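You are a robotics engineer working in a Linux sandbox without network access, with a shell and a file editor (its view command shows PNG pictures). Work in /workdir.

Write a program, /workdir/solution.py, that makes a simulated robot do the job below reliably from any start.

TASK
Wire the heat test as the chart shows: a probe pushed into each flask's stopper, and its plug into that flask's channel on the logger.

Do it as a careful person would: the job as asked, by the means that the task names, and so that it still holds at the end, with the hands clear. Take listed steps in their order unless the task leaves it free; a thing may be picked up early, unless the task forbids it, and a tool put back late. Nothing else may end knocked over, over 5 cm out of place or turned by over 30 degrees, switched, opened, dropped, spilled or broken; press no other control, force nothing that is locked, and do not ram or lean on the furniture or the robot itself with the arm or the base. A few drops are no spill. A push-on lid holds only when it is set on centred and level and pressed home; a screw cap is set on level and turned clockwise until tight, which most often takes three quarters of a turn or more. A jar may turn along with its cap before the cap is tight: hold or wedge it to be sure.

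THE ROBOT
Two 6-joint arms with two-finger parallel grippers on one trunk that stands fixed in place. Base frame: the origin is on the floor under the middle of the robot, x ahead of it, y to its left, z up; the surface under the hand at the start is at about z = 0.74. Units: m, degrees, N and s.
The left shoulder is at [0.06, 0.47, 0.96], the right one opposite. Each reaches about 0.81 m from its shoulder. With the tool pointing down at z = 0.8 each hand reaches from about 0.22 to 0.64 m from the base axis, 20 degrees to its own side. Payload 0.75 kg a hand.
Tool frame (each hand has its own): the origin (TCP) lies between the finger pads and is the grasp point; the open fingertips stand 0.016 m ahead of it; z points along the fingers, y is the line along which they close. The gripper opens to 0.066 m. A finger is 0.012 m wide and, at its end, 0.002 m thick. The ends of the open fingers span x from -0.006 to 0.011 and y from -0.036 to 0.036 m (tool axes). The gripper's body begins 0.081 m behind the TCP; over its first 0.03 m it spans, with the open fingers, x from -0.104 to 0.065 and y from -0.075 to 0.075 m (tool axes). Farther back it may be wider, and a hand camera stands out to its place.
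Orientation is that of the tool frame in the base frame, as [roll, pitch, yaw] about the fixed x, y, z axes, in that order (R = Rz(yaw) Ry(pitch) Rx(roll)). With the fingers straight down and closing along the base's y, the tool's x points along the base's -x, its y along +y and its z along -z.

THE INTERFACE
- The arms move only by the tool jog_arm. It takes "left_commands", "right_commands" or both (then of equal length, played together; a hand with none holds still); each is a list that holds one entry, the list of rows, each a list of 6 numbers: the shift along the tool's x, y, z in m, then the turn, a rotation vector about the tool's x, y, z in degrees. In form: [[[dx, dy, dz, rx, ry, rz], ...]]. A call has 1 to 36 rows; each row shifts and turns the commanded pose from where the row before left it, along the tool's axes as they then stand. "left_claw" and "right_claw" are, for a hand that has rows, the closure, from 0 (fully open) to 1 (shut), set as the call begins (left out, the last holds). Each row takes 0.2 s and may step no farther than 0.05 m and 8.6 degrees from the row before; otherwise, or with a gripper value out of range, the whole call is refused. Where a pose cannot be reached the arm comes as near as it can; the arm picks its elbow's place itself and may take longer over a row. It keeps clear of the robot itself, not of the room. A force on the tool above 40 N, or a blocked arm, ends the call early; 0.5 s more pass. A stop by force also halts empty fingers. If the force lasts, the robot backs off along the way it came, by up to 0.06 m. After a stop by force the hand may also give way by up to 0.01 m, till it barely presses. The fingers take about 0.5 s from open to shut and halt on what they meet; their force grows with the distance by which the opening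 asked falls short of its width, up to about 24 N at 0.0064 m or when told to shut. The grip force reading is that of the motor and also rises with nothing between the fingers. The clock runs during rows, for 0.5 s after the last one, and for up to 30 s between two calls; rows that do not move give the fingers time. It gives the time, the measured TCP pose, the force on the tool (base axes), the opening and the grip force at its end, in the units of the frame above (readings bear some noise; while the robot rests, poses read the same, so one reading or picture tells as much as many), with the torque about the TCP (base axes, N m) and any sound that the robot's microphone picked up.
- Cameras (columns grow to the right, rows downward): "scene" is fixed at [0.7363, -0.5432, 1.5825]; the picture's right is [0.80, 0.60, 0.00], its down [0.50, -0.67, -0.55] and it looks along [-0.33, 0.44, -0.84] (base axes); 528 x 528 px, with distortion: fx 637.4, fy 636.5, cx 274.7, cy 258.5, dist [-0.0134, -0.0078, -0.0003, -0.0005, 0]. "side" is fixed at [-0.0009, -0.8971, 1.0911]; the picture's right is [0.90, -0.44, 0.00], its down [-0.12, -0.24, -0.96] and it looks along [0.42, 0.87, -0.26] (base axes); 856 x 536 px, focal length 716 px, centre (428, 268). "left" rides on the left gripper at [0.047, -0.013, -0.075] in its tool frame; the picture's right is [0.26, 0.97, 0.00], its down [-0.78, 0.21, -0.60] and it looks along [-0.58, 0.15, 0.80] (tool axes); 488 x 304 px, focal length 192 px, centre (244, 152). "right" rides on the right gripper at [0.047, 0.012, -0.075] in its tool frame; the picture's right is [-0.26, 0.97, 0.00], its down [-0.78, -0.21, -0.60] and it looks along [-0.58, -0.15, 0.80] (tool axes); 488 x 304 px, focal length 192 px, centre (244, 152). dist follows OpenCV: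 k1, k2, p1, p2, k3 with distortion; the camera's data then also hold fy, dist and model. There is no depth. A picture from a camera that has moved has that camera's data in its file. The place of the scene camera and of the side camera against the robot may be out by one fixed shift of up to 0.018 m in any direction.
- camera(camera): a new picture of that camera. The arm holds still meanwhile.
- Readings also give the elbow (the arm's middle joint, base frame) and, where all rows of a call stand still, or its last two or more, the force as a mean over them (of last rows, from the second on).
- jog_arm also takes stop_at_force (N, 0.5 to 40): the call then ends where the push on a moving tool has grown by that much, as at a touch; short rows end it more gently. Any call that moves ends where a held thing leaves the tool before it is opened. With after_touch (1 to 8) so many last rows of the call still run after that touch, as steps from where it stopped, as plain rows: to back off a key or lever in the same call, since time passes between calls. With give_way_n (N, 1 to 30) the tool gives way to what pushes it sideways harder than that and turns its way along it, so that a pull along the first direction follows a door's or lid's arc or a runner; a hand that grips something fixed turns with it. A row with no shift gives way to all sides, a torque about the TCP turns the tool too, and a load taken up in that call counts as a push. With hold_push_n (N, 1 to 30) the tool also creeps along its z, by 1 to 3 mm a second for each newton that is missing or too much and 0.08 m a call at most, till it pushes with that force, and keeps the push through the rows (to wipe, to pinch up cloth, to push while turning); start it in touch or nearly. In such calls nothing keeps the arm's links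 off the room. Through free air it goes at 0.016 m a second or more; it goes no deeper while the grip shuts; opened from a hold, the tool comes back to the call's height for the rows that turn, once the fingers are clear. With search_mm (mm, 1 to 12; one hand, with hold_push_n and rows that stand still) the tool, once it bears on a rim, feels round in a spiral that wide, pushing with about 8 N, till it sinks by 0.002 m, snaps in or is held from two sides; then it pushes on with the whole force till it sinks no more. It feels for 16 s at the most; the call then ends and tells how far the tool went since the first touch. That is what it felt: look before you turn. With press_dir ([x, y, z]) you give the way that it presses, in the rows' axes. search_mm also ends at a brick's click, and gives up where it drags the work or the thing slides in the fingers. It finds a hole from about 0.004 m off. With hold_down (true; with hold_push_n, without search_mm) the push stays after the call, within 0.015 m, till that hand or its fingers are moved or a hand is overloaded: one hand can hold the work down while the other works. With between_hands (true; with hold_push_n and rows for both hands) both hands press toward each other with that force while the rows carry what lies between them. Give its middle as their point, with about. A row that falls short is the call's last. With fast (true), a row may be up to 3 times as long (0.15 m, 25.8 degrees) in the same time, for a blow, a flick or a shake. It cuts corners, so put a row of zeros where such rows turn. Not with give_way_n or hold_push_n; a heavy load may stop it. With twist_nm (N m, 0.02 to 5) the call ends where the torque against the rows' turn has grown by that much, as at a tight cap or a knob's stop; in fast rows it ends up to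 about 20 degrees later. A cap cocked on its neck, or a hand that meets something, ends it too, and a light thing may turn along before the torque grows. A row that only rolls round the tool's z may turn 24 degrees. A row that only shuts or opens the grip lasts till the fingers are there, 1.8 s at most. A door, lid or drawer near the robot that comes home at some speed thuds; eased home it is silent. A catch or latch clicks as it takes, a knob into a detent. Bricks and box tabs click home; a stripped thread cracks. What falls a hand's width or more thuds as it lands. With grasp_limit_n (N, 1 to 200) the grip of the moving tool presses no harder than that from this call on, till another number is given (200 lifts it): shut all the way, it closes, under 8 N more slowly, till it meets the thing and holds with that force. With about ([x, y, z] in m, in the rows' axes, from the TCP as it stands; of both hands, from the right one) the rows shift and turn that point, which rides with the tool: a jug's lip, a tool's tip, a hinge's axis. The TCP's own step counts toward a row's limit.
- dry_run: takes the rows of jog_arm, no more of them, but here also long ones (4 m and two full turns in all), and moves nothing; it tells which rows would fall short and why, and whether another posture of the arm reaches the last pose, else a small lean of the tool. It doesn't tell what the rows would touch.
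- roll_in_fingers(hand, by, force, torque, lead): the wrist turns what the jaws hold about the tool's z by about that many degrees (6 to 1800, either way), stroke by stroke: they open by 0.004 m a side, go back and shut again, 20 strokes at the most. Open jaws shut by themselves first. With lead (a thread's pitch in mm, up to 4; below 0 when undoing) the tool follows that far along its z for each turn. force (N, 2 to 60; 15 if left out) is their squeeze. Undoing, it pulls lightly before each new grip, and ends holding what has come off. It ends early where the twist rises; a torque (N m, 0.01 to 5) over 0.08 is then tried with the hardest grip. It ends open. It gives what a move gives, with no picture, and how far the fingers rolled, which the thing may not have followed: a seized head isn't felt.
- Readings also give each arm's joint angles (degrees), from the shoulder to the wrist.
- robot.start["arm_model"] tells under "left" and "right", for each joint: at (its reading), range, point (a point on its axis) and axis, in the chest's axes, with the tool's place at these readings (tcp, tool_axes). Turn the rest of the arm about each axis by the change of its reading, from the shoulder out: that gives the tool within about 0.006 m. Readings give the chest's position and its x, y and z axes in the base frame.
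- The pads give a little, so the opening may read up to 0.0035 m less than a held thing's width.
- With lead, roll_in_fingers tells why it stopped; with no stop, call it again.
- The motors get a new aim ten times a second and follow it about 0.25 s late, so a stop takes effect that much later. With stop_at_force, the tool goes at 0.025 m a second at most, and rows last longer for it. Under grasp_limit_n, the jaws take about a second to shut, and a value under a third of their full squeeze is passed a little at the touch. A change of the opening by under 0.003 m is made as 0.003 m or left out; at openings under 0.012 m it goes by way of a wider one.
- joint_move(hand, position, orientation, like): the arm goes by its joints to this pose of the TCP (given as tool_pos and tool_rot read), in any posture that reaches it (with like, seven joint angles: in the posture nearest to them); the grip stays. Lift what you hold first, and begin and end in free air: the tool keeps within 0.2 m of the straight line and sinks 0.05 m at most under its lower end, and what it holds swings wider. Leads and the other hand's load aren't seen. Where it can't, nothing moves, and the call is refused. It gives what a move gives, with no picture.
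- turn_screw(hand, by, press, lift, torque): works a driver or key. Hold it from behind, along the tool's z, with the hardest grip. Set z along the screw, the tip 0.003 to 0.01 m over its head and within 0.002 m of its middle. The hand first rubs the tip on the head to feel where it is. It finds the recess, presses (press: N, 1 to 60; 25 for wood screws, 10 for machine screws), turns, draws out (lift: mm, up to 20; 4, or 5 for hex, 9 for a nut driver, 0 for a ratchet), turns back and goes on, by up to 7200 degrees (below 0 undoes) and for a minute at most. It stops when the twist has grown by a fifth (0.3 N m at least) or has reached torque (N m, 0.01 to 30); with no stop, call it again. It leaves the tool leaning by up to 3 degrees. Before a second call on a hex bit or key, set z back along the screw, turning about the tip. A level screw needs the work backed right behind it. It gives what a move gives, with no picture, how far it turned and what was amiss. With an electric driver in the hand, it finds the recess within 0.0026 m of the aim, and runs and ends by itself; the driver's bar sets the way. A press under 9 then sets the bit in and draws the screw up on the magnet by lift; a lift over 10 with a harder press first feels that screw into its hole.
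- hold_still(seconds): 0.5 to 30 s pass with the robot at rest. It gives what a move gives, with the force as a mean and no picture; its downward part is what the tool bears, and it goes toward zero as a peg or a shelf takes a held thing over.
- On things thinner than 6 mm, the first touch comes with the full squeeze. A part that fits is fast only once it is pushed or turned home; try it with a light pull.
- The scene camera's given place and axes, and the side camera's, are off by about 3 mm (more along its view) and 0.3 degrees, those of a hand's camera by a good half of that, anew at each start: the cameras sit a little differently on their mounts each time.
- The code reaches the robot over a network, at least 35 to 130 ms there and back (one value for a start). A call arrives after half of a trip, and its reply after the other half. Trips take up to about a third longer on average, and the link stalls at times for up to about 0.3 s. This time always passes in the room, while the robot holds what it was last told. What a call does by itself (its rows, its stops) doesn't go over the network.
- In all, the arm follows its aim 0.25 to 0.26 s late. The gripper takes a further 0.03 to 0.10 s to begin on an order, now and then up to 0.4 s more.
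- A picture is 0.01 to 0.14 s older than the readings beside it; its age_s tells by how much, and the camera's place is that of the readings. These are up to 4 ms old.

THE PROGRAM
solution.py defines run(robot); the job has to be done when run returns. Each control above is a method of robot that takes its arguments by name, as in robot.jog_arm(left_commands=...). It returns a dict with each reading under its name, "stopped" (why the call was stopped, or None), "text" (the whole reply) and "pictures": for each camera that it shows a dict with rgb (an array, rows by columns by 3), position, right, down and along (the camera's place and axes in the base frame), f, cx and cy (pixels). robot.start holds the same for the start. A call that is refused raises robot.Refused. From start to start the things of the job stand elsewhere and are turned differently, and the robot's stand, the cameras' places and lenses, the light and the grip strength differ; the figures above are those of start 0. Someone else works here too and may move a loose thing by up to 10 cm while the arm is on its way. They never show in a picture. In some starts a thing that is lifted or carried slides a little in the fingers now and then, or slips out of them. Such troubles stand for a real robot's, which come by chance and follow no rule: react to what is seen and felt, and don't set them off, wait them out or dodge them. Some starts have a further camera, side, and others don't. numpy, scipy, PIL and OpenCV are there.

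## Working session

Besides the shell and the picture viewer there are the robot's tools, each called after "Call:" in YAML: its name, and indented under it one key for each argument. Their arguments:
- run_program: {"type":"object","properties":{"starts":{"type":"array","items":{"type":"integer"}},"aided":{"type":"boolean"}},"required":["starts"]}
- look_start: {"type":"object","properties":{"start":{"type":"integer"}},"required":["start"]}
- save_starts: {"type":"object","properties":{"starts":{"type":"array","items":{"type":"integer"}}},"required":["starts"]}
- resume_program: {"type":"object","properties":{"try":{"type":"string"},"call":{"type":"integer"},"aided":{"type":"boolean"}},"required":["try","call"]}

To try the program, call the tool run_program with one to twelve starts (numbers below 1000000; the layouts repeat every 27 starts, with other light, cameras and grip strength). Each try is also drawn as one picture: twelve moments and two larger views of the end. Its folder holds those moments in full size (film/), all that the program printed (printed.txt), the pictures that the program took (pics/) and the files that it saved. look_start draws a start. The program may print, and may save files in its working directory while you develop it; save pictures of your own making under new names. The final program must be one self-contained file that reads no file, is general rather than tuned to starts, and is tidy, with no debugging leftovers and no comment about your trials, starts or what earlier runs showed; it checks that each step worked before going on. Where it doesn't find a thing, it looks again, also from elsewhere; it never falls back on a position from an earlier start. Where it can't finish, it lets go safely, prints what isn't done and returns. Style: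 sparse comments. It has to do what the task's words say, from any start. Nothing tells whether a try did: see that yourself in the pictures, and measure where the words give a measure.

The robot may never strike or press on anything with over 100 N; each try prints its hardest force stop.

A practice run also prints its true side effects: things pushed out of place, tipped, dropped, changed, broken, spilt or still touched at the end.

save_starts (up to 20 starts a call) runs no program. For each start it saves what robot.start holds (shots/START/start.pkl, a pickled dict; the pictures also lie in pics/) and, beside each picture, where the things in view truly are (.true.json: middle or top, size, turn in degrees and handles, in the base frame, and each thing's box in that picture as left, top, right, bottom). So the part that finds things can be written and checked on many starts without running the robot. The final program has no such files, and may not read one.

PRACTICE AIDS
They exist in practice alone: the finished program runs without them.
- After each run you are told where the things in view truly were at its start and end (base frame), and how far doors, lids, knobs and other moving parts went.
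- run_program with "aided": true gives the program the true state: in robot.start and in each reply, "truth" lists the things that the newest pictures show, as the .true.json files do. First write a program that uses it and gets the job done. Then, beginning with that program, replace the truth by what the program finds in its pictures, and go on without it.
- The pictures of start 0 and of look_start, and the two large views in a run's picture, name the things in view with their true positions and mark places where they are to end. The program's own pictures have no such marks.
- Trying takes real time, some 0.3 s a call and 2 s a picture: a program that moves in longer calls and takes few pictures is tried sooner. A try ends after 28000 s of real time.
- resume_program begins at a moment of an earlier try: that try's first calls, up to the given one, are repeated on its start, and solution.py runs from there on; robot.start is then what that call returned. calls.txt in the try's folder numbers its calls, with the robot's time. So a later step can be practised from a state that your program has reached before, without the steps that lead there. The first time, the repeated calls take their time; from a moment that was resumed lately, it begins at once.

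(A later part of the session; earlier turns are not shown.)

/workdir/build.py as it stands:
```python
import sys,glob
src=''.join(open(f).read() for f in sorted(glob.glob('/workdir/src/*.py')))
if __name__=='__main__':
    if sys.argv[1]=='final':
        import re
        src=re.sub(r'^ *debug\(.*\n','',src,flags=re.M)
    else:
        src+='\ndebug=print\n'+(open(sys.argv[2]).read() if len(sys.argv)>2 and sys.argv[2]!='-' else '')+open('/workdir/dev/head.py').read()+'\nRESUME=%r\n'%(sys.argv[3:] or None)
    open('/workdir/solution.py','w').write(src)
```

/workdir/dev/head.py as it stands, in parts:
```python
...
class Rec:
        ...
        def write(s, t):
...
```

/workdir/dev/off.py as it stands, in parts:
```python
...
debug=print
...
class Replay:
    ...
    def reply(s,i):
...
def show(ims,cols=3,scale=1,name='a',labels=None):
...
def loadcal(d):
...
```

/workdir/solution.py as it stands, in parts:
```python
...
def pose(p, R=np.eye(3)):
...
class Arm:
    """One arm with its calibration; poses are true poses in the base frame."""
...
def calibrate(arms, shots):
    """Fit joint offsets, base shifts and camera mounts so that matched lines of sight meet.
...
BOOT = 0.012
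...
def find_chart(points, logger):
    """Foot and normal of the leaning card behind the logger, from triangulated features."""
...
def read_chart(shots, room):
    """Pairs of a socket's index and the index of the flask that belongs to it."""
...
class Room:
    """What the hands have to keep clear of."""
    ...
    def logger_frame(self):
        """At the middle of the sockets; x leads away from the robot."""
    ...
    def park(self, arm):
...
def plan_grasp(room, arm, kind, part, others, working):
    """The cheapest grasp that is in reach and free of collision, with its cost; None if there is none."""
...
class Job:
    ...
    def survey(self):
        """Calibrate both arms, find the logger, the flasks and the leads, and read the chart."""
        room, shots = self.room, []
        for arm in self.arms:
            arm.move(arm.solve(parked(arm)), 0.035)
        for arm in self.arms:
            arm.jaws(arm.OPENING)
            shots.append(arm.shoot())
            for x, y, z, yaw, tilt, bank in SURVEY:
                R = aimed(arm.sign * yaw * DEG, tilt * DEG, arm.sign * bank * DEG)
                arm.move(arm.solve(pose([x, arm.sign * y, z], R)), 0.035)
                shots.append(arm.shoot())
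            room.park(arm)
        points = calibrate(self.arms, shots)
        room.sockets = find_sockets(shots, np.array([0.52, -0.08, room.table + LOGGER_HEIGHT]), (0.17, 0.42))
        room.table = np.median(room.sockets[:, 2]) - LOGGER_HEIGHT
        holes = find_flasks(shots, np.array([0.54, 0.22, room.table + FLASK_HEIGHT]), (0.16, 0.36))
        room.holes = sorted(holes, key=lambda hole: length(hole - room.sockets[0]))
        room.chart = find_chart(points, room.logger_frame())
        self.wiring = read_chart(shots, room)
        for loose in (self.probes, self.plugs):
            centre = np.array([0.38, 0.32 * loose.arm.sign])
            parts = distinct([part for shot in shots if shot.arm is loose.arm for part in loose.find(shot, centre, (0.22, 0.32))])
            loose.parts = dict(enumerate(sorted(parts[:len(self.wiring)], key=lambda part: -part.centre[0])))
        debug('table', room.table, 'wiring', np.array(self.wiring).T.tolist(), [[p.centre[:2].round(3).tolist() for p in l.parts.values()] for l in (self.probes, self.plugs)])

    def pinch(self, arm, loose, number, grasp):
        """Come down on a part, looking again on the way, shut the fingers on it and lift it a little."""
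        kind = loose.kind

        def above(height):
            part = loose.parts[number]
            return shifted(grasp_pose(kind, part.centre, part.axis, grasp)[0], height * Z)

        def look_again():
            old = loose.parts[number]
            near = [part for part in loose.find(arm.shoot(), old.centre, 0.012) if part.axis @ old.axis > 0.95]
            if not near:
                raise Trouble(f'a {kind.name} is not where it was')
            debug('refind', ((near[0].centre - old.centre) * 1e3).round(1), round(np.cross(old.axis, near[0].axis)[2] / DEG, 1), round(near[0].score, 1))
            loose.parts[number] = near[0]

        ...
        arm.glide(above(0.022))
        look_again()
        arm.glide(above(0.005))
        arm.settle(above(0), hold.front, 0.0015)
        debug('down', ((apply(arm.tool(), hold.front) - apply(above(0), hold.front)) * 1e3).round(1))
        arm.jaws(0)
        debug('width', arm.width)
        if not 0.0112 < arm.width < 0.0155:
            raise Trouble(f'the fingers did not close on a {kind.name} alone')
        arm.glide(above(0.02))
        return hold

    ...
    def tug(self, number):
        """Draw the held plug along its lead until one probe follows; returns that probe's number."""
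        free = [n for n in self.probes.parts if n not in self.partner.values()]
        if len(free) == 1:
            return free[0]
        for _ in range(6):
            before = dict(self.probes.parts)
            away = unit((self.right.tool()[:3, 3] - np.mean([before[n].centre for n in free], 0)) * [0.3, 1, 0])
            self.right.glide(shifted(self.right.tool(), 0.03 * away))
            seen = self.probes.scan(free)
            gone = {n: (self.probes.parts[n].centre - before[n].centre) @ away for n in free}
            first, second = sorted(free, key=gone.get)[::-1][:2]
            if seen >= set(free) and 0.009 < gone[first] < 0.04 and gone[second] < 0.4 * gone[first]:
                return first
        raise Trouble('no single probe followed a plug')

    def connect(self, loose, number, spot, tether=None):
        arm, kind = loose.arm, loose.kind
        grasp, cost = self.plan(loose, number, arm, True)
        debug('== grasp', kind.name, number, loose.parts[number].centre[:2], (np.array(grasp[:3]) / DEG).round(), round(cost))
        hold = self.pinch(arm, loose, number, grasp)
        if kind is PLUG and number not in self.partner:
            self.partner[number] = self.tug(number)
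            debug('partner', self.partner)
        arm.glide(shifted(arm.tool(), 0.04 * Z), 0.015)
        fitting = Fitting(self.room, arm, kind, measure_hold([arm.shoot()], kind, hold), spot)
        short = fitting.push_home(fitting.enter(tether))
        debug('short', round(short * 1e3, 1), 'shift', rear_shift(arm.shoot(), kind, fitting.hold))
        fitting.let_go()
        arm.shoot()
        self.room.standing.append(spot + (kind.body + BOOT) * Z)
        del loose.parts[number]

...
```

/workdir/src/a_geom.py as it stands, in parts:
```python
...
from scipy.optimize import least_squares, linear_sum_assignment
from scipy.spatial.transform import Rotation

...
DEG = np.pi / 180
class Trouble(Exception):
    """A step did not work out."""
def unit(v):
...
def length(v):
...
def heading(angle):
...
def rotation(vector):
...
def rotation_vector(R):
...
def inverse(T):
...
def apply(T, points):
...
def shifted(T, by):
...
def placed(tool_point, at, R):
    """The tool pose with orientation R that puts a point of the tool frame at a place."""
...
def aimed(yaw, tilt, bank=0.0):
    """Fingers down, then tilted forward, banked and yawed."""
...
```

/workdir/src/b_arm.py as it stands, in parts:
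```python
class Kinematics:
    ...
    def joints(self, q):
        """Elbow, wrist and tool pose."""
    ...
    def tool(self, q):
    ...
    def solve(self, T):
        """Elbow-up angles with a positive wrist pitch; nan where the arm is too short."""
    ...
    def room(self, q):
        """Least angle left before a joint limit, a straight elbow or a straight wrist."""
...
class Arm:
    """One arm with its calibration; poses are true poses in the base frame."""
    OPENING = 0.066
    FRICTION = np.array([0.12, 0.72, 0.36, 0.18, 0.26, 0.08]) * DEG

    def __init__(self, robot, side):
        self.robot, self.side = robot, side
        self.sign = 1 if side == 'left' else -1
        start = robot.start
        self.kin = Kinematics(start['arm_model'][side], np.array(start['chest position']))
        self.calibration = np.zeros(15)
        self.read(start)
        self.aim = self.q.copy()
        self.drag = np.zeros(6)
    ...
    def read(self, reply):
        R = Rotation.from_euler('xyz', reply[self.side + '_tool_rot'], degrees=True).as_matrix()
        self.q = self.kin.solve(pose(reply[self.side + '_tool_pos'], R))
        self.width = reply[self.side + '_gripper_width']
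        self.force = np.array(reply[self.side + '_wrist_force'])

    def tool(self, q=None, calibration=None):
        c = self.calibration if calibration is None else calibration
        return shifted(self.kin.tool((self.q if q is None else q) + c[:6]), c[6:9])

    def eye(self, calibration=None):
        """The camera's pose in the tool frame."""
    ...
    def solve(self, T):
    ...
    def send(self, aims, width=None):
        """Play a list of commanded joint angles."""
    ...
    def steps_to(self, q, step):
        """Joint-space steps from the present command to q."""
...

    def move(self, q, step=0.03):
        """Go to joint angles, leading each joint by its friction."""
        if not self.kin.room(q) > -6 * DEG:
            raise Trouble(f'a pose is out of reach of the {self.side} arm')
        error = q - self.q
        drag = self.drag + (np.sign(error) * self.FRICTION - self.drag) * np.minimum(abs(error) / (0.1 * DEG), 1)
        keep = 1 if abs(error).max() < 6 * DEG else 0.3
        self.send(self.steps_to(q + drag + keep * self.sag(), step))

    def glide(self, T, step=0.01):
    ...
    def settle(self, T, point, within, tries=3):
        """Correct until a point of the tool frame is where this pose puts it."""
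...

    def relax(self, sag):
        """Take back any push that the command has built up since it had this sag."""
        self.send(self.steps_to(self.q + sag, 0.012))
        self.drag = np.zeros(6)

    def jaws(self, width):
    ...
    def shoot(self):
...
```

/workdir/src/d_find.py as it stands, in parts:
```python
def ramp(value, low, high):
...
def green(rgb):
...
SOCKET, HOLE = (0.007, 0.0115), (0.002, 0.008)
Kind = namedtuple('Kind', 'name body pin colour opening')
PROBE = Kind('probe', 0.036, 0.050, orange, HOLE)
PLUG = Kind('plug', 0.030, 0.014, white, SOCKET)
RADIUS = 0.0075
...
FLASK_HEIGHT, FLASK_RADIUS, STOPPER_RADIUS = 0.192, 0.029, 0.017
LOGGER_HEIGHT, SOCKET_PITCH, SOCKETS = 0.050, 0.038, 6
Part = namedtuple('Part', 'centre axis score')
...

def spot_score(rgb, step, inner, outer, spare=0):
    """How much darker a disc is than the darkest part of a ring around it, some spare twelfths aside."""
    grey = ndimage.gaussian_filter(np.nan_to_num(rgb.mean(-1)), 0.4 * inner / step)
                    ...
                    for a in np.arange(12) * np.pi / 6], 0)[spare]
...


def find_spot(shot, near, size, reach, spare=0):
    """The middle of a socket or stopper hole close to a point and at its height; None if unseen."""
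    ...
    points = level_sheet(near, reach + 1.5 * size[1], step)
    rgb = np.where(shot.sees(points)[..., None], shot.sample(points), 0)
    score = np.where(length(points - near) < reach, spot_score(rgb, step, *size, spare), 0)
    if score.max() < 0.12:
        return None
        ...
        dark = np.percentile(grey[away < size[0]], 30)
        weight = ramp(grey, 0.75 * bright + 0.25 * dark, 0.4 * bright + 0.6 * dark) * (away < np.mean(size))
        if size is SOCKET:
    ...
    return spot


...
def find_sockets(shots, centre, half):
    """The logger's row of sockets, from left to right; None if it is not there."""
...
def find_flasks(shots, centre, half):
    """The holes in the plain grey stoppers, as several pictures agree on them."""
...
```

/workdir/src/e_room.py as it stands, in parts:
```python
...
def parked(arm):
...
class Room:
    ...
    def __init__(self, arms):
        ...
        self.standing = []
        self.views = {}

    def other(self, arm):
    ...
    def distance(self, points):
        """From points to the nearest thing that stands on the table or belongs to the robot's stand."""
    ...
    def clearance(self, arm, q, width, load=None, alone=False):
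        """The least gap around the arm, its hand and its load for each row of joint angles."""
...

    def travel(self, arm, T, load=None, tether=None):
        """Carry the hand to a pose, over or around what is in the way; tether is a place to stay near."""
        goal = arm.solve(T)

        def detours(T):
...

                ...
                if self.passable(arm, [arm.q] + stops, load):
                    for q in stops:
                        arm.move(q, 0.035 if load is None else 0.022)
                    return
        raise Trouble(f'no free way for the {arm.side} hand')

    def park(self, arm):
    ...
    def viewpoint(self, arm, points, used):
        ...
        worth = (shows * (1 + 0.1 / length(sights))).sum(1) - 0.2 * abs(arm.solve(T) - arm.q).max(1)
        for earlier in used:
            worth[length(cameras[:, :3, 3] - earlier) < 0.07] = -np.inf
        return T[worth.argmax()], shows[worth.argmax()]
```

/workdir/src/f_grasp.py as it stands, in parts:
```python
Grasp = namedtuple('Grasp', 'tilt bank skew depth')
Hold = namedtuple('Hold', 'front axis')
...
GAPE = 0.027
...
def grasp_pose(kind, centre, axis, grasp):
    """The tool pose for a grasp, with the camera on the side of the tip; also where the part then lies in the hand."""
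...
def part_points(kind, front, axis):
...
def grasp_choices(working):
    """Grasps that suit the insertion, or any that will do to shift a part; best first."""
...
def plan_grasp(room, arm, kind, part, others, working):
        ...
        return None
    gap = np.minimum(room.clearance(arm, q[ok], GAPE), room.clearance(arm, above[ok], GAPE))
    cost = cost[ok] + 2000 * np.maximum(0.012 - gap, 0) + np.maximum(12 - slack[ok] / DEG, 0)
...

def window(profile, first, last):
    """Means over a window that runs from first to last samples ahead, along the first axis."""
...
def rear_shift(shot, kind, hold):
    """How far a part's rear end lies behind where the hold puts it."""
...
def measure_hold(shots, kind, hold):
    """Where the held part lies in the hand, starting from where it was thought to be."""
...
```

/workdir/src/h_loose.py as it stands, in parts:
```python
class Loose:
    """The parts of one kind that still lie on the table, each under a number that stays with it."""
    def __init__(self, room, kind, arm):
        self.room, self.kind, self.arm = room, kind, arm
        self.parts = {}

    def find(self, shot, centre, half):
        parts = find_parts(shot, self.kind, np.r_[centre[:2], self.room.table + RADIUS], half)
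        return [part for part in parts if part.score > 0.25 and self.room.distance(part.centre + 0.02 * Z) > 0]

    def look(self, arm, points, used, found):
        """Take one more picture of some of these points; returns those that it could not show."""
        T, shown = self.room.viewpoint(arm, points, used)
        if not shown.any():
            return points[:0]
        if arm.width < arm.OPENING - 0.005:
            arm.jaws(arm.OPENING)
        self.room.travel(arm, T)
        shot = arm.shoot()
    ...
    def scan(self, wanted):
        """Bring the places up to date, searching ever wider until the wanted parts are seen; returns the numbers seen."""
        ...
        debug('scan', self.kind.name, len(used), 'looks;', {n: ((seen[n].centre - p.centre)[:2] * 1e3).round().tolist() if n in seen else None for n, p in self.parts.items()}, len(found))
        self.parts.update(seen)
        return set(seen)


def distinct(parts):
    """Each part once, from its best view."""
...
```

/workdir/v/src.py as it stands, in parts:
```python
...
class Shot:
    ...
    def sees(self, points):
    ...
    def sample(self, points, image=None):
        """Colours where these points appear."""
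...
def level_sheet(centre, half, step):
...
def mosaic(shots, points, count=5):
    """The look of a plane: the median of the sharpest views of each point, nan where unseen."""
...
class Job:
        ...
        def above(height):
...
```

```bash
cd /workdir && cp -r src v/src_bak1 && python3 - <<'E'
import re
def sub(f,a,b,n=1):
    s=open('src/'+f).read(); assert s.count(a)>=1,(f,a); open('src/'+f,'w').write(s.replace(a,b) if n==0 else s.replace(a,b,n))
sub('b_arm.py',"""0.26, 0.08]) * DEG
""","""0.26, 0.08]) * DEG
    GIVE = np.array([0.2, 0.21, 0.19, 0.95, 0.39, 2.5]) * DEG  # for each N m
""")
sub('b_arm.py',"""        self.force = np.array(reply[self.side + '_wrist_force'])
""","""        self.force = np.array(reply[self.side + '_wrist_force'])
        self.snapped = 'snap' in str(reply.get('heard'))

    def holds(self):
        return 0.0112 < self.width < 0.0155
""")
sub('b_arm.py',"""    def move(self, q, step=0.03):
        \"\"\"Go to joint angles, leading each joint by its friction.\"\"\"
""","""    def move(self, q, step=0.03, sag=None):
        \"\"\"Go to joint angles, leading each joint by its friction and its sag.\"\"\"
""")
sub('b_arm.py',"""        keep = 1 if abs(error).max() < 6 * DEG else 0.3
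        self.send(self.steps_to(q + drag + keep * self.sag(), step))
""","""        if sag is None:
            sag = self.sag() * (1 if abs(error).max() < 6 * DEG else 0.3)
        self.send(self.steps_to(q + drag + sag, step))
""")
sub('b_arm.py',"""    def relax(self, sag):""","""    def sag_under(self, point, force):
        \"\"\"The further sag with which a point of the tool frame exerts a force.\"\"\"
        levers = (apply(self.tool(self.q + 1e-5 * np.eye(6)), point) - apply(self.tool(), point)) / 1e-5
        return self.GIVE * (levers @ force)

    def relax(self, sag):""")
sub('d_find.py',"""Kind = namedtuple('Kind', 'name body pin colour opening')
PROBE = Kind('probe', 0.036, 0.050, orange, HOLE)
PLUG = Kind('plug', 0.030, 0.014, white, SOCKET)""","""Kind = namedtuple('Kind', 'name body pin colour opening beside')
PROBE = Kind('probe', 0.036, 0.050, orange, HOLE, -0.0085)
PLUG = Kind('plug', 0.030, 0.014, white, SOCKET, 0.0052)""")
sub('d_find.py',"""    rgb = np.where(shot.sees(points)[..., None], shot.sample(points), 0)
    score = np.where(length(points - near) < reach, spot_score(rgb, step, *size, spare), 0)
""","""    seen = shot.sees(points)
    if seen.mean() < 0.3:
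        return None
    rgb = shot.sample(points)
    rgb[~seen] = np.median(rgb[seen], 0) if spare else 0
    score = np.where(length(points - near) < reach, spot_score(rgb, step, *size, spare), 0)
""")
sub('d_find.py',"* (away < np.mean(size))","* (away < size[0] + 0.002)")
sub('e_room.py',"""    def travel(self, arm, T, load=None, tether=None):
        \"\"\"Carry the hand to a pose, over or around what is in the way; tether is a place to stay near.\"\"\"
        goal = arm.solve(T)
""","""    def route(self, arm, T, load=None, tether=None):
        \"\"\"Joint angles that lead over or around what is in the way, or None; tether is a place to stay near.\"\"\"
        goal = arm.solve(T)
""")
sub('e_room.py',"""                    for q in stops:
                        arm.move(q, 0.035 if load is None else 0.022)
                    return
        raise Trouble(f'no free way for the {arm.side} hand')
""","""                    return stops

    def travel(self, arm, T, load=None, tether=None):
        \"\"\"Carry the hand to a pose, if need be after moving the other hand aside.\"\"\"
        other, stops = self.other(arm), self.route(arm, T, load, tether)
        if not stops and not other.holds():
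            for q in self.route(other, parked(other)) or ():
                other.move(q, 0.035)
            stops = self.route(arm, T, load, tether)
        if not stops:
            raise Trouble(f'no free way for the {arm.side} hand')
        for q in stops:
            arm.move(q, 0.035 if load is None else 0.022)
""")
sub('e_room.py',"""        for earlier in used:
""","""        best = np.argsort(-worth)[:200]
        worth[best] += 100 * (self.clearance(arm, arm.solve(T[best]), arm.OPENING, alone=not self.other(arm).holds()) > 0.03)
        for earlier in used:
""")
sub('e_room.py',"""        self.views = {}
""","""        self.clutter = np.zeros((0, 3))
        self.views = {}
""")
sub('f_grasp.py',"room.clearance(arm, q[ok], GAPE), room.clearance(arm, above[ok], GAPE))","*(room.clearance(arm, joints[ok], GAPE, alone=True) for joints in (q, above)))")
sub('f_grasp.py',"""def window(profile""","""def plan_place(room, arm, kind, part, others, grasp, tether):
    \"\"\"Where to lay a held part, near its old place, so that it is easy to take for the insertion.\"\"\"
    x, y, angle = (v.ravel() for v in np.meshgrid(
        np.arange(0.24, 0.5, 0.02), np.arange(0.08, 0.53, 0.02), np.radians(np.arange(15, 121, 15))))
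    centre, axis = np.c_[x, arm.sign * y, np.full(len(x), room.table + RADIUS)], heading(arm.sign * angle)
    spine = centre[:, None] + np.linspace(-0.04, kind.body / 2 + kind.pin, 6)[:, None] * axis[:, None]
    cost = length(centre - part.centre) + 0.06 * length(axis - part.axis) + 10 * np.maximum(0.02 - room.distance(spine).min(1), 0)
    things = np.vstack([room.clutter] + [part_points(kind, p.centre + p.axis * kind.body / 2, p.axis) for p in others])
    if len(things):
        cost += 10 * np.maximum(0.035 - KDTree(things).query(spine)[0].min(1), 0)
    if tether is not None:
        cost += 10 * np.maximum(length(centre - tether) - 0.52, 0)
    for way in (grasp, Grasp(*(v[0] for v in grasp_choices(True)[0]))):
        T = grasp_pose(kind, centre, axis, way)[0]
        slack = np.minimum(*(arm.kin.room(arm.solve(shifted(T, up * Z))) for up in (0, 0.05)))
        ok = slack > 4 * DEG
        cost[ok] += np.maximum(12 * DEG - slack[ok], 0) + 40 * np.maximum(
            0.014 - room.clearance(arm, arm.solve(T[ok]), GAPE, alone=True), 0) * (way is not grasp)
        cost[~ok] = np.inf
    return Part(centre[cost.argmin()], axis[cost.argmin()], part.score) if np.isfinite(cost.min()) else part


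def window(profile""")
sub('a_geom.py',"from scipy.spatial.transform","from scipy.spatial import KDTree\nfrom scipy.spatial.transform")
sub('d_find.py',"""def spot_score(""","""def find_clutter(shots, table):
    \"\"\"Points of the table top that are covered by something wider than a lead.\"\"\"
    points = level_sheet(np.array([0.38, 0, table]), (0.2, 0.62), 0.005)
    covered = ~green(np.nan_to_num(mosaic(shots, points)))
    return points[ndimage.binary_opening(covered, np.ones((6, 6)))]


def spot_score(""")
E
cat > src/g_fit.py <<'E'


def upright(yaw, hold):
    """The hand's orientation that points a held part straight down."""
    R = aimed(yaw, np.arctan2(hold.axis[0], hold.axis[2]))
    return rotation(np.cross(R @ hold.axis, -Z)) @ R


class Fitting:
    """Puts the part that an arm holds into the opening at a spot."""

    def __init__(self, room, arm, kind, hold, spot):
        self.room, self.arm, self.kind, self.spot = room, arm, kind, spot
        self.sag = arm.sag()
        yaws = np.radians(np.arange(-60, 61, 5))
        R = np.array([upright(yaw, hold) for yaw in yaws])
        high, low = (arm.solve(placed(hold.front, spot + up * Z, R)) for up in (kind.pin + 0.02, 0.008))
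        slack = np.minimum(arm.kin.room(high), arm.kin.room(low)) / DEG
        ok = np.flatnonzero(slack > 2)
        if not len(ok):
            raise Trouble(f'the opening for a {kind.name} is out of reach')
        gap = room.clearance(arm, low[ok], GAPE, alone=True)
        self.yaw = yaws[ok[(np.minimum(slack[ok], 25) - 0.15 * abs(yaws[ok] / DEG) + 3000 * np.minimum(gap, 0.008)).argmax()]]
        self.ahead, self.aside = heading(self.yaw), heading(self.yaw + arm.sign * np.pi / 2)
        self.take(hold)
        debug('yaw', round(self.yaw / DEG), 'slack', slack[yaws == self.yaw].round(), 'gap', gap[yaws[ok] == self.yaw])

    def take(self, hold):
        self.hold, self.tip, self.R = hold, hold.front + self.kind.pin * hold.axis, upright(self.yaw, hold)
        if not 0.007 < (hold.front - [-0.004, 0, 0.016]) @ hold.axis < self.kind.body - 0.006:
            raise Trouble(f'a {self.kind.name} has slid in the fingers')

    def where(self):
        return apply(self.arm.tool(), self.tip)

    def at(self, place):
        return placed(self.tip, place, self.R)

    def line_up(self, tether):
        """Hold the tip before plain ground beside the opening and measure both."""
        shots = []
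        sight = self.R @ unit(self.tip - self.arm.eye()[:3, 3])
        aside = np.sign(self.kind.beside) * (self.kind.opening[0] * 1.7 + 0.006) * self.aside
        for side, back in ((1, 0.05), (-0.9, 0.04), (1, 0.03)):
            T = self.at(self.spot + side * aside - back * sight - 0.12 * self.kind.pin * self.ahead)
            if not shots:
                self.room.travel(self.arm, T, part_points(self.kind, *self.hold), tether)
            self.arm.glide(T)
            shots.append(self.arm.shoot())
        self.take(measure_hold(shots, self.kind, self.hold))
        seen = [(shot, find_spot(shot, self.spot, self.kind.opening, 0.009, 3)) for shot in shots]
        debug('spots', [None if s is None else ((s - self.spot) * 1e3).round(1).tolist()[:2] for _, s in seen])
        seen = [(shot.origin, unit(spot - shot.origin)) for shot, spot in seen if spot is not None]
        if len(seen) < 2:
            raise Trouble(f'the opening for a {self.kind.name} is not where it was')
        return np.median([origin + ray * (ray @ (self.spot - origin)) for origin, ray in seen], 0)

    def press(self, force, by=0.003):
        """Step down from where the tip is while bearing on it with a force; returns how far it sank."""
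        arm, start = self.arm, self.where()
        arm.move(arm.solve(self.at(start - by * Z)), 0.006, self.sag + arm.sag_under(self.tip, force))
        return (start - self.where())[2]

    def tap(self, place, floor):
        """Let the tip down on a place; True if it goes on to the floor instead of bearing."""
        self.arm.glide(self.at(place + 0.008 * Z))
        self.arm.settle(self.at(place + 0.005 * Z), self.tip, 0.0015, 2)
        self.sag, pressed = self.arm.sag(), 0
        while pressed < 0.0055 and self.where()[2] > floor:
            height = self.where()[2] - 0.0018
            self.arm.glide(self.at(np.r_[place[:2], height]), 0.004)
            pressed = max(0, pressed + self.where()[2] - height)
        debug('tap', self.local(self.where() - place), self.arm.force)
        return self.where()[2] <= floor

    def lift_off(self):
        self.arm.relax(self.sag)
        self.arm.glide(self.at(self.where() + 0.005 * Z))

    def find_mouth(self, spot):
        """Touch down beside the opening, and see from there where the tip has to go; None if the part has shifted."""
        if self.tap(spot + self.kind.beside * self.aside, spot[2] - 0.008):
            self.lift_off()
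            return None
        level, shot = self.where()[2], self.arm.shoot()
        self.lift_off()
        sight = unit(spot - shot.origin)
        mouth = find_spot(shot, spot + sight * (level - spot[2]) / sight[2], self.kind.opening, 0.005, 3)
        shift = rear_shift(shot, self.kind, self.hold)
        debug('mouth', None if mouth is None else self.local(mouth - spot), 'shift', round(shift * 1e3, 1))
        return mouth if abs(shift) < 0.0015 else None

    def feel_for(self, mouth):
        """Tap where the opening is likeliest, ruling out each place that bears; True once the tip is in."""
        points, floor = level_sheet(mouth, 0.005, 0.00025), mouth[2] - 0.002
        chance = np.exp(-(length(points - mouth) / 0.0018) ** 2)
        for _ in range(9):
            self.tap(points.reshape(-1, 3)[ndimage.gaussian_filter(chance, 3).argmax()], floor)
            for force in (5, 7, 9):
                if floor < self.where()[2] < mouth[2] - 0.0005:
                    self.press(-force * Z, 0.001)
                    debug('  chamfer', self.local(self.where() - mouth))
            debug('  at', self.local(self.where() - mouth))
            if self.where()[2] <= floor:
                return True
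            chance *= 1 - 0.85 * np.exp(-(length((points - self.where())[..., :2]) / 0.0011) ** 4)
            self.lift_off()
        return False

    def enter(self, tether):
        """Get the tip into the opening, whose place is then known."""
        for _ in range(3):
            mouth = self.find_mouth(self.line_up(tether))
            if mouth is not None and self.feel_for(mouth):
                self.spot = mouth
                return
        raise Trouble(f'a {self.kind.name} did not find its opening')

    def push(self):
        """Push straight down, rocking the part when it sticks; True if it snapped home."""
        force, snapped = 3, False
        for step in range(60):
            rock = 0.3 * max(force - 14, 0) * heading(self.yaw + np.pi + 2.4 * step)
            force = max(0, force + 750 * (0.004 - self.press(rock - force * Z, 0.004)))
            short = self.where()[2] - self.spot[2] + self.kind.pin
            debug('  push', self.local(self.where() - self.spot), self.arm.force, round(force), (rotation_vector(self.arm.tool()[:3, :3] @ self.R.T) / DEG).round(1), self.arm.snapped)
            if snapped or short < -0.005 or force > (19 if short < 0.001 else 30) or length(self.arm.force) > 33:
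                return snapped or self.arm.snapped
            snapped = self.arm.snapped
        return snapped

    def let_go(self):
        """Open the fingers and draw them back from around the standing part."""
        self.arm.relax(self.sag)
        self.arm.jaws(GAPE)
        self.arm.glide(shifted(self.arm.tool(), 0.004 * Z - 0.03 * self.ahead))
        self.arm.glide(shifted(self.arm.tool(), 0.01 * Z - 0.04 * self.ahead), 0.02)

    def seat(self):
        """Push the part home and let go; take a new grip and push again while it stands proud."""
        for _ in range(4):
            snapped = self.push()
            self.let_go()
            proud = stands_proud(self.arm.shoot(), self.kind, self.spot)
            debug('seat', snapped, round(proud * 1e3, 1))
            if proud < (0.004 if snapped else 0.0015):
                return True
            T = self.at(self.spot + (proud - self.kind.pin) * Z)
            self.arm.glide(shifted(T, 0.002 * Z - 0.025 * self.ahead))
            self.arm.glide(T)
            self.arm.settle(T, self.hold.front, 0.001)
            self.sag = self.arm.sag()
            self.arm.jaws(0)
        self.let_go()
        return False
E
cat >> src/f_grasp.py <<'E'


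def stands_proud(shot, kind, spot):
    """How much higher than home a part stands in the opening at a spot."""
    into_hand = inverse(shot.tool)
    return rear_shift(shot, kind, Hold(apply(into_hand, spot), into_hand[:3, :3] @ -Z))
E
cat > dev/t13.py <<'E'
exec(open('/workdir/dev/off.py').read())
r,arms,shots=loadcal('18')
so=find_sockets(shots[:26], np.array([0.52, -0.08, 0.74 + LOGGER_HEIGHT]), (0.17, 0.42))
holes=sorted(find_flasks(shots[:26], np.array([0.54, 0.22, 0.74 + FLASK_HEIGHT]), (0.16, 0.36)),key=lambda h:h[1]); print(so,np.array(holes))
for k,kind,sp in [(43,PLUG,so[0]),(56,PLUG,so[1]),(70,PLUG,so[2]),(82,PLUG,so[3]),(96,PLUG,so[5]),(109,PROBE,holes[0])]:
    print(k,stands_proud(shots[k],kind,sp))
for k,h in [(104,0),(105,0),(106,0),(107,0),(114,1),(115,1),(116,1)]:
    sp=find_spot(shots[k],holes[h],HOLE,0.009,3); print(k,None if sp is None else (sp-holes[h])*1e3)
c=find_clutter(shots[:26],0.743); pts=level_sheet(np.array([0.38, 0, 0.743]), (0.2, 0.62), 0.002); im=np.nan_to_num(mosaic(shots[:26],pts))
for p in c: im[int((p[0]-0.18)/0.002),min(619,int((p[1]+0.62)/0.002))]=(255,0,255)
show([shots[k].rgb for k in (43,82,109)]+[im[::-1,::-1]],2,1.2)
E
python3 dev/t13.py
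```

```text
socket row 0.49158785
holes [0.167, 0.162, 0.159, 0.157, 0.146, 0.069, 0.061, 0.059]
[[ 0.5293 -0.026   0.792 ]
 [ 0.5264 -0.0641  0.7918]
 [ 0.5235 -0.1022  0.7917]
 [ 0.5205 -0.1403  0.7916]
 [ 0.5174 -0.1783  0.7917]
 [ 0.5141 -0.2165  0.7921]] [[0.545  0.0868 0.9352]
 [0.545  0.1527 0.9353]
 [0.5454 0.2188 0.9351]
 [0.5449 0.285  0.9353]
 [0.5447 0.3511 0.9356]]
43 0.002250000000000002
56 0.0025000000000000022
70 0.0025000000000000022
82 0.0075
96 0.0015000000000000013
109 -0.0002500000000000002/workdir/v/src.py:398: RuntimeWarning: divide by zero encountered in divide
  return np.clip((value - low) / (high - low), 0, 1)
/workdir/v/src.py:398: RuntimeWarning: invalid value encountered in divide
  return np.clip((value - low) / (high - low), 0, 1)
numpy/_core/fromnumeric.py:3860: RuntimeWarning: Mean of empty slice.
  return _methods._mean(a, axis=axis, dtype=dtype,
numpy/_core/_methods.py:144: RuntimeWarning: invalid value encountered in divide
  ret = ret.dtype.type(ret / rcount)
Traceback (most recent call last):
  File "/workdir/dev/t13.py", line 8, in <module>
    sp=find_spot(shots[k],holes[h],HOLE,0.009,3); print(k,None if sp is None else (sp-holes[h])*1e3)
  File "/workdir/v/src.py", line 545, in find_spot
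    dark = np.percentile(grey[away < size[0]], 30)
IndexError: index -1 is out of bounds for axis 0 with size 0
```

View /workdir/v/a.png

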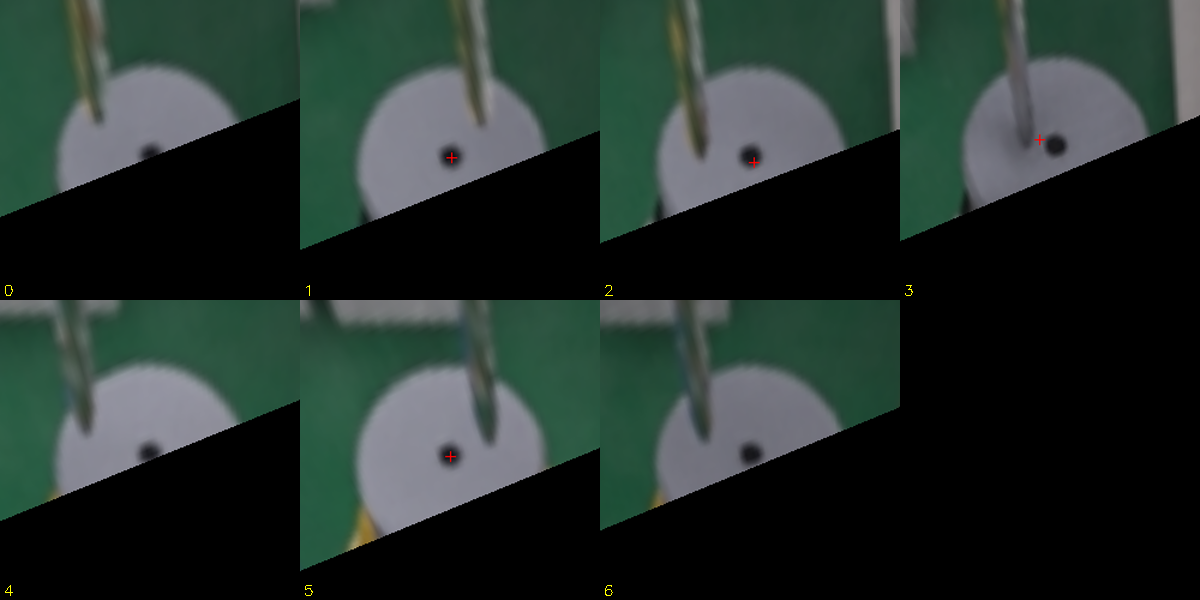

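```bash
cd /workdir && cat > dev/sub.py <<'E'
def sub(f,a,b,n=1):
    s=open('/workdir/src/'+f).read(); assert s.count(a)>=1,(f,a); open('/workdir/src/'+f,'w').write(s.replace(a,b) if n==0 else s.replace(a,b,n))
def between(f,a,b,new):
    s=open('/workdir/src/'+f).read(); i=s.index(a); j=s.index(b,i+len(a)) if b else len(s); open('/workdir/src/'+f,'w').write(s[:i]+new+s[j:])
E
python3 - <<'E'
exec(open('dev/sub.py').read())
between('d_find.py',"    seen = shot.sees(points)\n    if seen.mean()","def looks_down_on","""    seen = shot.sees(points)
    rgb = np.where(seen[..., None], shot.sample(points), 255 if spare else 0)
    score = spot_score(rgb, step, *size, spare) * (length(points - near) < reach) * seen
    if score.max() < 0.12:
        return None
    spot = points.reshape(-1, 3)[score.argmax()]
    grey = rgb.mean(-1)
    for _ in range(3):
        away = length(points - spot)
        ring, disc = seen & (abs(away - size[1]) < step), away < size[0]
        if not ring.any() or seen[disc].mean() < 0.9:
            return None
        bright, dark = np.median(grey[ring]), np.percentile(grey[disc], 30)
        if bright < dark + 5:
            return None
        weight = ramp(grey, 0.75 * bright + 0.25 * dark, 0.4 * bright + 0.6 * dark) * (away < size[0] + 0.002)
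        if size is SOCKET:
            weight[away < 0.6 * size[0]] = 1
        spot = np.tensordot(weight, points, 2) / weight.sum()
    return spot


""")
E
python3 dev/t13.py
```

```text
socket row 0.49158785
holes [0.167, 0.162, 0.159, 0.157, 0.146, 0.069, 0.061, 0.059]
[[ 0.5293 -0.026   0.792 ]
 [ 0.5264 -0.0641  0.7918]
 [ 0.5235 -0.1022  0.7917]
 [ 0.5205 -0.1403  0.7916]
 [ 0.5174 -0.1783  0.7917]
 [ 0.5141 -0.2165  0.7921]] [[0.545  0.0868 0.9352]
 [0.545  0.1527 0.9353]
 [0.5454 0.2188 0.9351]
 [0.5449 0.285  0.9353]
 [0.5447 0.3511 0.9356]]
43 0.002250000000000002
56 0.0025000000000000022
70 0.0025000000000000022
82 0.0075
96 0.0015000000000000013
109 -0.0002500000000000002
104 None
105 [-1.2362 -0.2953 -0.    ]
106 [-1.1699 -0.2513 -0.    ]
107 [ 0.6641 -0.99    0.    ]
114 [-0.4741  0.0447 -0.    ]
115 [-1.0365 -0.1215 -0.0001]
116 [-0.8272 -0.2702  0.0001]
```

View /workdir/v/a.png

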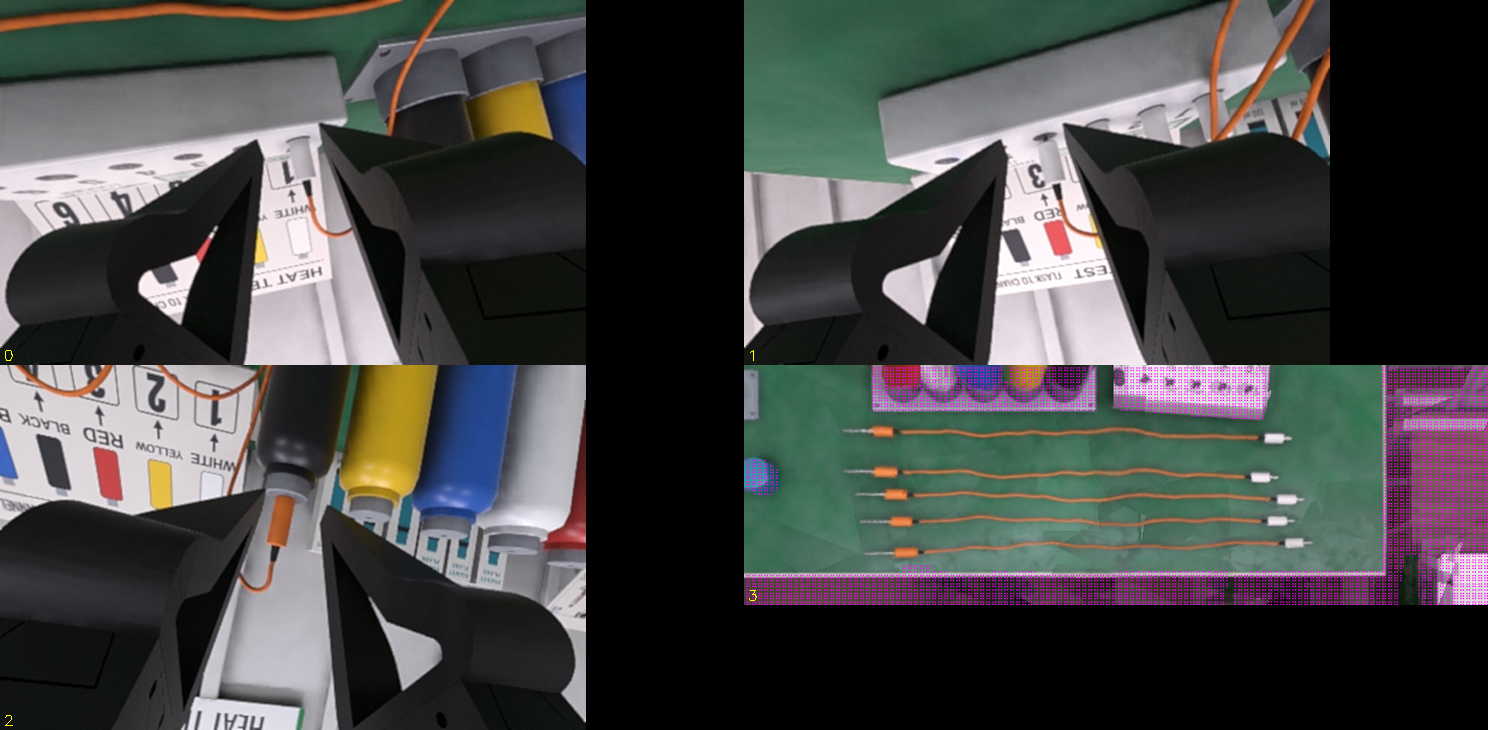

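```bash
cd /workdir && python3 - <<'E'
exec(open('dev/sub.py').read())
sub('g_fit.py',"""            self.let_go()
            proud = stands_proud""","""            self.let_go()
            self.arm.jaws(self.arm.OPENING)
            proud = stands_proud""")
sub('g_fit.py',"""            self.arm.glide(shifted(T, 0.002 * Z - 0.025""","""            self.arm.jaws(GAPE)
            self.arm.glide(shifted(T, 0.002 * Z - 0.025""")
sub('g_fit.py',"(0.004 if snapped else 0.0015)","(0.004 if snapped else 0.002)")
sub('h_loose.py',"""        self.parts = {}
""","""        self.parts = {}

    def note(self, shots, count):
        \"\"\"Number the parts that these pictures show, and keep numbers for those still to be found.\"\"\"
        centre = np.array([0.38, 0.32 * self.arm.sign, self.room.table + RADIUS])
        parts = distinct([part for shot in shots if shot.arm is self.arm for part in self.find(shot, centre, (0.22, 0.32))])
        self.parts = dict(enumerate((parts + [Part(centre, self.arm.sign * Y, 0)] * count)[:count]))

    def others(self, number):
        return [part for n, part in self.parts.items() if n != number]

    def plan(self, number, working):
        return plan_grasp(self.room, self.arm, self.kind, self.parts[number], self.others(number), working)
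""")
E
cat > src/i_job.py <<'E'


# x, y, z, yaw, tilt and bank of the left hand; the right one mirrors them.
SURVEY = [(0.30, 0.20, 1.05, 0, -10, 0), (0.40, 0.16, 1.04, -30, -15, 0), (0.42, 0.14, 1.00, -15, 20, 0),
          (0.34, 0.20, 1.00, 10, 35, 0), (0.42, 0.30, 1.08, -35, 30, 0), (0.36, 0.36, 1.12, -40, 0, -20),
          (0.42, 0.40, 1.02, 0, -15, 0), (0.28, 0.40, 1.00, 20, -20, 0), (0.30, 0.30, 0.98, -70, -35, 0),
          (0.38, 0.26, 1.00, -90, -45, 0), (0.36, 0.18, 1.06, -90, -20, 20), (0.30, 0.14, 1.10, -45, 5, 15)]


def sweep(arm, offset):
    """Pictures of the table from many sides."""
    arm.jaws(arm.OPENING)
    shots = [arm.shoot()]
    for x, y, z, yaw, tilt, bank in SURVEY:
        R = aimed(arm.sign * yaw * DEG, tilt * DEG, arm.sign * bank * DEG)
        arm.move(arm.solve(pose(np.add([x, y, z], offset) * [1, arm.sign, 1], R)), 0.035)
        shots.append(arm.shoot())
    return shots


class Job:
    def __init__(self, robot):
        self.arms = self.left, self.right = [Arm(robot, side) for side in ('left', 'right')]
        self.room = Room(self.arms)
        self.probes = self.plugs = self.held = None
        self.wiring = []
        self.partner = {}
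        self.plugged = {}
        self.undone = []

    def survey(self):
        """Calibrate both arms, find the logger, the flasks and the leads, and read the chart."""
        for arm in self.arms:
            arm.move(arm.solve(parked(arm)), 0.035)
        for offset in ((0, 0, 0), (0.015, -0.03, 0.01), (-0.02, 0.03, 0.015), (0, -0.06, 0.02)):
            self.room, shots = Room(self.arms), []
            for arm in self.arms:
                shots += sweep(arm, offset)
                self.room.park(arm)
            try:
                return self.understand(shots)
            except Trouble as trouble:
                print(f'Looking again: {trouble}.')
        raise Trouble('the bench could not be made out')

    def understand(self, shots):
        room, points = self.room, calibrate(self.arms, shots)
        room.sockets = find_sockets(shots, np.array([0.52, -0.08, room.table + LOGGER_HEIGHT]), (0.17, 0.42))
        if room.sockets is None:
            raise Trouble('the logger was not found')
        room.table = np.median(room.sockets[:, 2]) - LOGGER_HEIGHT
        holes = find_flasks(shots, np.array([0.54, 0.22, room.table + FLASK_HEIGHT]), (0.16, 0.36))
        room.holes = sorted(holes, key=lambda hole: length(hole - room.sockets[0]))
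        room.chart = find_chart(points, room.logger_frame())
        room.clutter = find_clutter(shots, room.table)
        self.wiring = read_chart(shots, room)
        self.probes, self.plugs = Loose(room, PROBE, self.left), Loose(room, PLUG, self.right)
        for loose in (self.probes, self.plugs):
            loose.note(shots, len(self.wiring))
        debug('table', room.table, 'wiring', np.array(self.wiring).T.tolist(), [[p.centre[:2].round(3).tolist() for p in l.parts.values()] for l in (self.probes, self.plugs)])

    def pinch(self, loose, number, grasp):
        """Come down on a part, looking again on the way, shut the fingers on it and lift it a little."""
        arm, kind = loose.arm, loose.kind

        def above(height):
            part = loose.parts[number]
            return shifted(grasp_pose(kind, part.centre, part.axis, grasp)[0], height * Z)

        def look_again():
            old = loose.parts[number]
            near = [part for part in loose.find(arm.shoot(), old.centre, 0.012) if part.axis @ old.axis > 0.95]
            if not near:
                raise Trouble(f'a {kind.name} is not where it was')
            debug('refind', ((near[0].centre - old.centre) * 1e3).round(1), round(np.cross(old.axis, near[0].axis)[2] / DEG, 1), round(near[0].score, 1))
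            loose.parts[number] = near[0]

        debug('== grasp', kind.name, number, loose.parts[number].centre[:2], loose.parts[number].axis[:2].round(2), (np.array(grasp[:3]) / DEG).round())
        hold = grasp_pose(kind, Z, X, grasp)[1]
        arm.jaws(GAPE)
        self.room.travel(arm, above(0.05))
        look_again()
        arm.glide(above(0.022))
        look_again()
        arm.glide(above(0.005))
        arm.settle(above(0), hold.front, 0.0015)
        debug('down', ((apply(arm.tool(), hold.front) - apply(above(0), hold.front)) * 1e3).round(1))
        self.held = loose, number, grasp
        arm.jaws(0)
        debug('width', arm.width)
        if not arm.holds():
            raise Trouble(f'the fingers did not close on a {kind.name} alone')
        arm.glide(above(0.02))
        return hold

    def tether(self, loose, number):
        """Where the other end of a probe's lead is fixed."""
        for socket, probe in self.plugged.items():
            if loose is self.probes and probe == number:
                return self.room.sockets[socket] + 0.05 * Z

    def lay_down(self):
        """Put the held part on a free place where it is easy to take."""
        (loose, number, grasp), room = self.held, self.room
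        arm, kind, tether = loose.arm, loose.kind, self.tether(loose, number)
        part = plan_place(room, arm, kind, loose.parts[number], loose.others(number), grasp, tether)
        debug('lay down', kind.name, number, part.centre[:2], part.axis[:2].round(2))
        T, hold = grasp_pose(kind, part.centre, part.axis, grasp)
        room.travel(arm, shifted(T, 0.035 * Z), part_points(kind, *hold), tether)
        loose.parts[number] = part
        arm.glide(shifted(T, 0.012 * Z))
        arm.glide(shifted(T, 0.002 * Z), 0.004)
        self.release(arm)

    def release(self, arm):
        self.held = None
        arm.jaws(max(GAPE, arm.width + 0.005) if arm.width < 0.05 else arm.OPENING)
        if self.room.table + 0.05 > arm.tool()[2, 3]:
            arm.glide(shifted(arm.tool(), 0.04 * Z))

    def take(self, loose, number):
        """Pick a part up for its insertion; one that lies awkwardly is first laid elsewhere."""
        if number not in loose.scan([number]):
            raise Trouble(f'a {loose.kind.name} was not found')
        fine, rough = loose.plan(number, True), loose.plan(number, False)
        debug('plans', fine and round(fine[1]), rough and round(rough[1]))
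        if rough and (not fine or fine[1] > rough[1] + 25):
            self.pinch(loose, number, rough[0])
            self.lay_down()
            loose.scan([number])
            fine = loose.plan(number, True)
        if not fine:
            raise Trouble(f'a {loose.kind.name} lies where it cannot be gripped')
        return self.pinch(loose, number, fine[0])

    def tug(self, hold):
        """Draw the held plug along its lead until one probe follows; returns that probe's number."""
        free = [n for n in self.probes.parts if n not in self.partner.values()]
        if len(free) == 1:
            return free[0]
        for _ in range(6):
            before, known = dict(self.probes.parts), self.probes.seen
            away = unit((self.right.tool()[:3, 3] - np.mean([before[n].centre for n in free], 0)) * [0.3, 1, 0])
            self.room.travel(self.right, shifted(self.right.tool(), 0.03 * away), part_points(PLUG, *hold))
            known = known & self.probes.scan(free)
            gone = {n: (self.probes.parts[n].centre - before[n].centre) @ away for n in free}
            first, second = sorted(free, key=gone.get)[::-1][:2]
            if known >= set(free) and 0.009 < gone[first] < 0.05 and gone[second] < 0.4 * gone[first]:
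                return first
        raise Trouble('no single probe followed a plug')

    def insert(self, loose, number, hold, spot):
        """Put the held part into the opening at a spot; True if it went home."""
        arm, kind = loose.arm, loose.kind
        arm.glide(shifted(arm.tool(), 0.04 * Z), 0.015)
        fitting = Fitting(self.room, arm, kind, measure_hold([arm.shoot()], kind, hold), spot)
        fitting.enter(self.tether(loose, number))
        self.held = None
        home = fitting.seat()
        self.room.standing.append(spot + (kind.body + BOOT) * Z)
        del loose.parts[number]
        return home

    def plug_in(self, socket):
        plugs = self.plugs
        if len(self.probes.parts) > len(self.partner) + 1:
            self.probes.scan(self.probes.parts)
        plans = {n: plugs.plan(n, True) for n in plugs.parts}
        number = min(plans, key=lambda n: (plans[n][1] if plans[n] else 60) / 200 - plugs.parts[n].centre[0])
        hold = self.take(plugs, number)
        if number not in self.partner:
            self.partner[number] = self.tug(hold)
            debug('partner', self.partner)
        home = self.insert(plugs, number, hold, self.room.sockets[socket])
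        self.plugged[socket] = self.partner[number]
        return home

    def probe_in(self, socket, flask):
        number = self.plugged[socket]
        return self.insert(self.probes, number, self.take(self.probes, number), self.room.holes[flask])

    def free_hands(self):
        """After a mishap, put down or let go of whatever the fingers have."""
        for arm in self.arms:
            try:
                if self.held and self.held[0].arm is arm and arm.holds():
                    self.lay_down()
            except Trouble as trouble:
                print(f'Letting go: {trouble}.')
            if arm.width < GAPE + 0.005:
                self.release(arm)

    def persist(self, what, step, *args):
        """Try a step until it works, and note it if it does not."""
        for _ in range(8):
            try:
                if step(*args):
                    return
                break
            except Trouble as trouble:
                print(f'Trying again with {what}: {trouble}.')
                self.free_hands()
        self.undone.append(what)

    def wire(self):
        for socket, _ in self.wiring:
            self.persist(f'the plug for socket {socket + 1}', self.plug_in, socket)
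        self.room.park(self.right)
        for socket, flask in sorted(self.wiring, key=lambda pair: pair[1]):
            if socket in self.plugged:
                self.persist(f'the probe for socket {socket + 1}', self.probe_in, socket, flask)
        self.room.park(self.left)


def run(robot):
    job = Job(robot)
    job.survey()
    job.wire()
    print('Not done: ' + ', '.join(job.undone) + '.' if job.undone else 'All leads are wired as the chart shows.')
E
python3 - <<'E'
exec(open('/workdir/dev/sub.py').read())
sub('h_loose.py',"""        self.parts = {}
""","""        self.parts, self.seen = {}, set()
""")
sub('h_loose.py',"""        self.parts.update(seen)
        return set(seen)""","""        self.parts.update(seen)
        self.seen = set(seen)
        return self.seen""")
sub('g_fit.py',"""    def at(self, place):""","""    def local(self, v):
        return (np.array([self.ahead, self.aside, Z]) @ v * 1e3).round(1)

    def at(self, place):""")
E
cat >> dev/head.py <<'E'
        print('\n'.join(l[:200] for l in open('out.txt').read().split('\n') if re.search('] (Trying|Looking|Letting|Not done|All leads|Traceback|lay down)', l))[-1500:])
import re
E
python3 build.py dev - 017_start15 56; python3 -c "import ast;ast.parse(open('solution.py').read())"
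```

```text
(no output)
```

Call:
resume_program:
  try: "017_start15"
  call: 56
  aided: true

```text
start 15: the program ran to its end; ended at 913 s after 719 calls; force stops 0; side effects: none; picture: runs/019_start15/film.png
truly, at the start (base frame, m): probe lead middle [0.276, 0.024, 0.743]; temperature probe middle [0.266, 0.368, 0.747], turned 1.0 degrees; logger plug middle [0.28, -0.299, 0.747], turned -179.0 degrees; probe lead middle [0.319, 0.042, 0.743]; temperature probe middle [0.317, 0.374, 0.747], turned 0.0 degrees; logger plug middle [0.317, -0.269, 0.747], turned 180.0 degrees; probe lead middle [0.359, 0.038, 0.743]; temperature probe middle [0.361, 0.382, 0.747], turned -1.0 degrees; logger plug middle [0.353, -0.285, 0.747], turned 179.0 degrees; probe lead middle [0.396, 0.069, 0.743]; temperature probe middle [0.399, 0.401, 0.747], turned -1.0 degrees; logger plug middle [0.389, -0.242, 0.747], turned 179.0 degrees; probe lead middle [0.463, 0.059, 0.743]; temperature probe middle [0.466, 0.403, 0.747], turned -1.0 degrees; logger plug middle [0.453, -0.264, 0.747], turned 179.0 degrees; test flask middle [0.545, 0.152, 0.839], turned -90.0 degrees
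truly, at the end (base frame, m): probe lead middle [0.502, 0.015, 0.879]; temperature probe middle [0.545, 0.218, 0.931], turned 113.0 degrees; logger plug middle [0.512, -0.216, 0.804], turned 147.0 degrees; probe lead middle [0.517, 0.131, 0.895]; temperature probe middle [0.545, 0.35, 0.931], turned 130.0 degrees; logger plug middle [0.522, -0.103, 0.804], turned 159.0 degrees; probe lead middle [0.52, 0.093, 0.85]; temperature probe middle [0.545, 0.152, 0.931], turned 9.0 degrees; logger plug middle [0.525, -0.065, 0.804], turned 164.0 degrees; probe lead middle [0.52, 0.15, 0.846]; temperature probe middle [0.545, 0.284, 0.931], turned -15.0 degrees; logger plug middle [0.528, -0.027, 0.804], turned 172.0 degrees; probe lead middle [0.508, -0.001, 0.836]; temperature probe middle [0.545, 0.086, 0.931], turned -179.0 degrees; logger plug middle [0.519, -0.141, 0.804], turned 174.0 degrees; test flask middle [0.545, 0.35, 0.839], turned -90.0 degrees
[c253 p68] lay down plug 4 [ 0.44 -0.26] [ 0.5  -0.87]
[c775 p134] All leads are wired as the chart shows.
```

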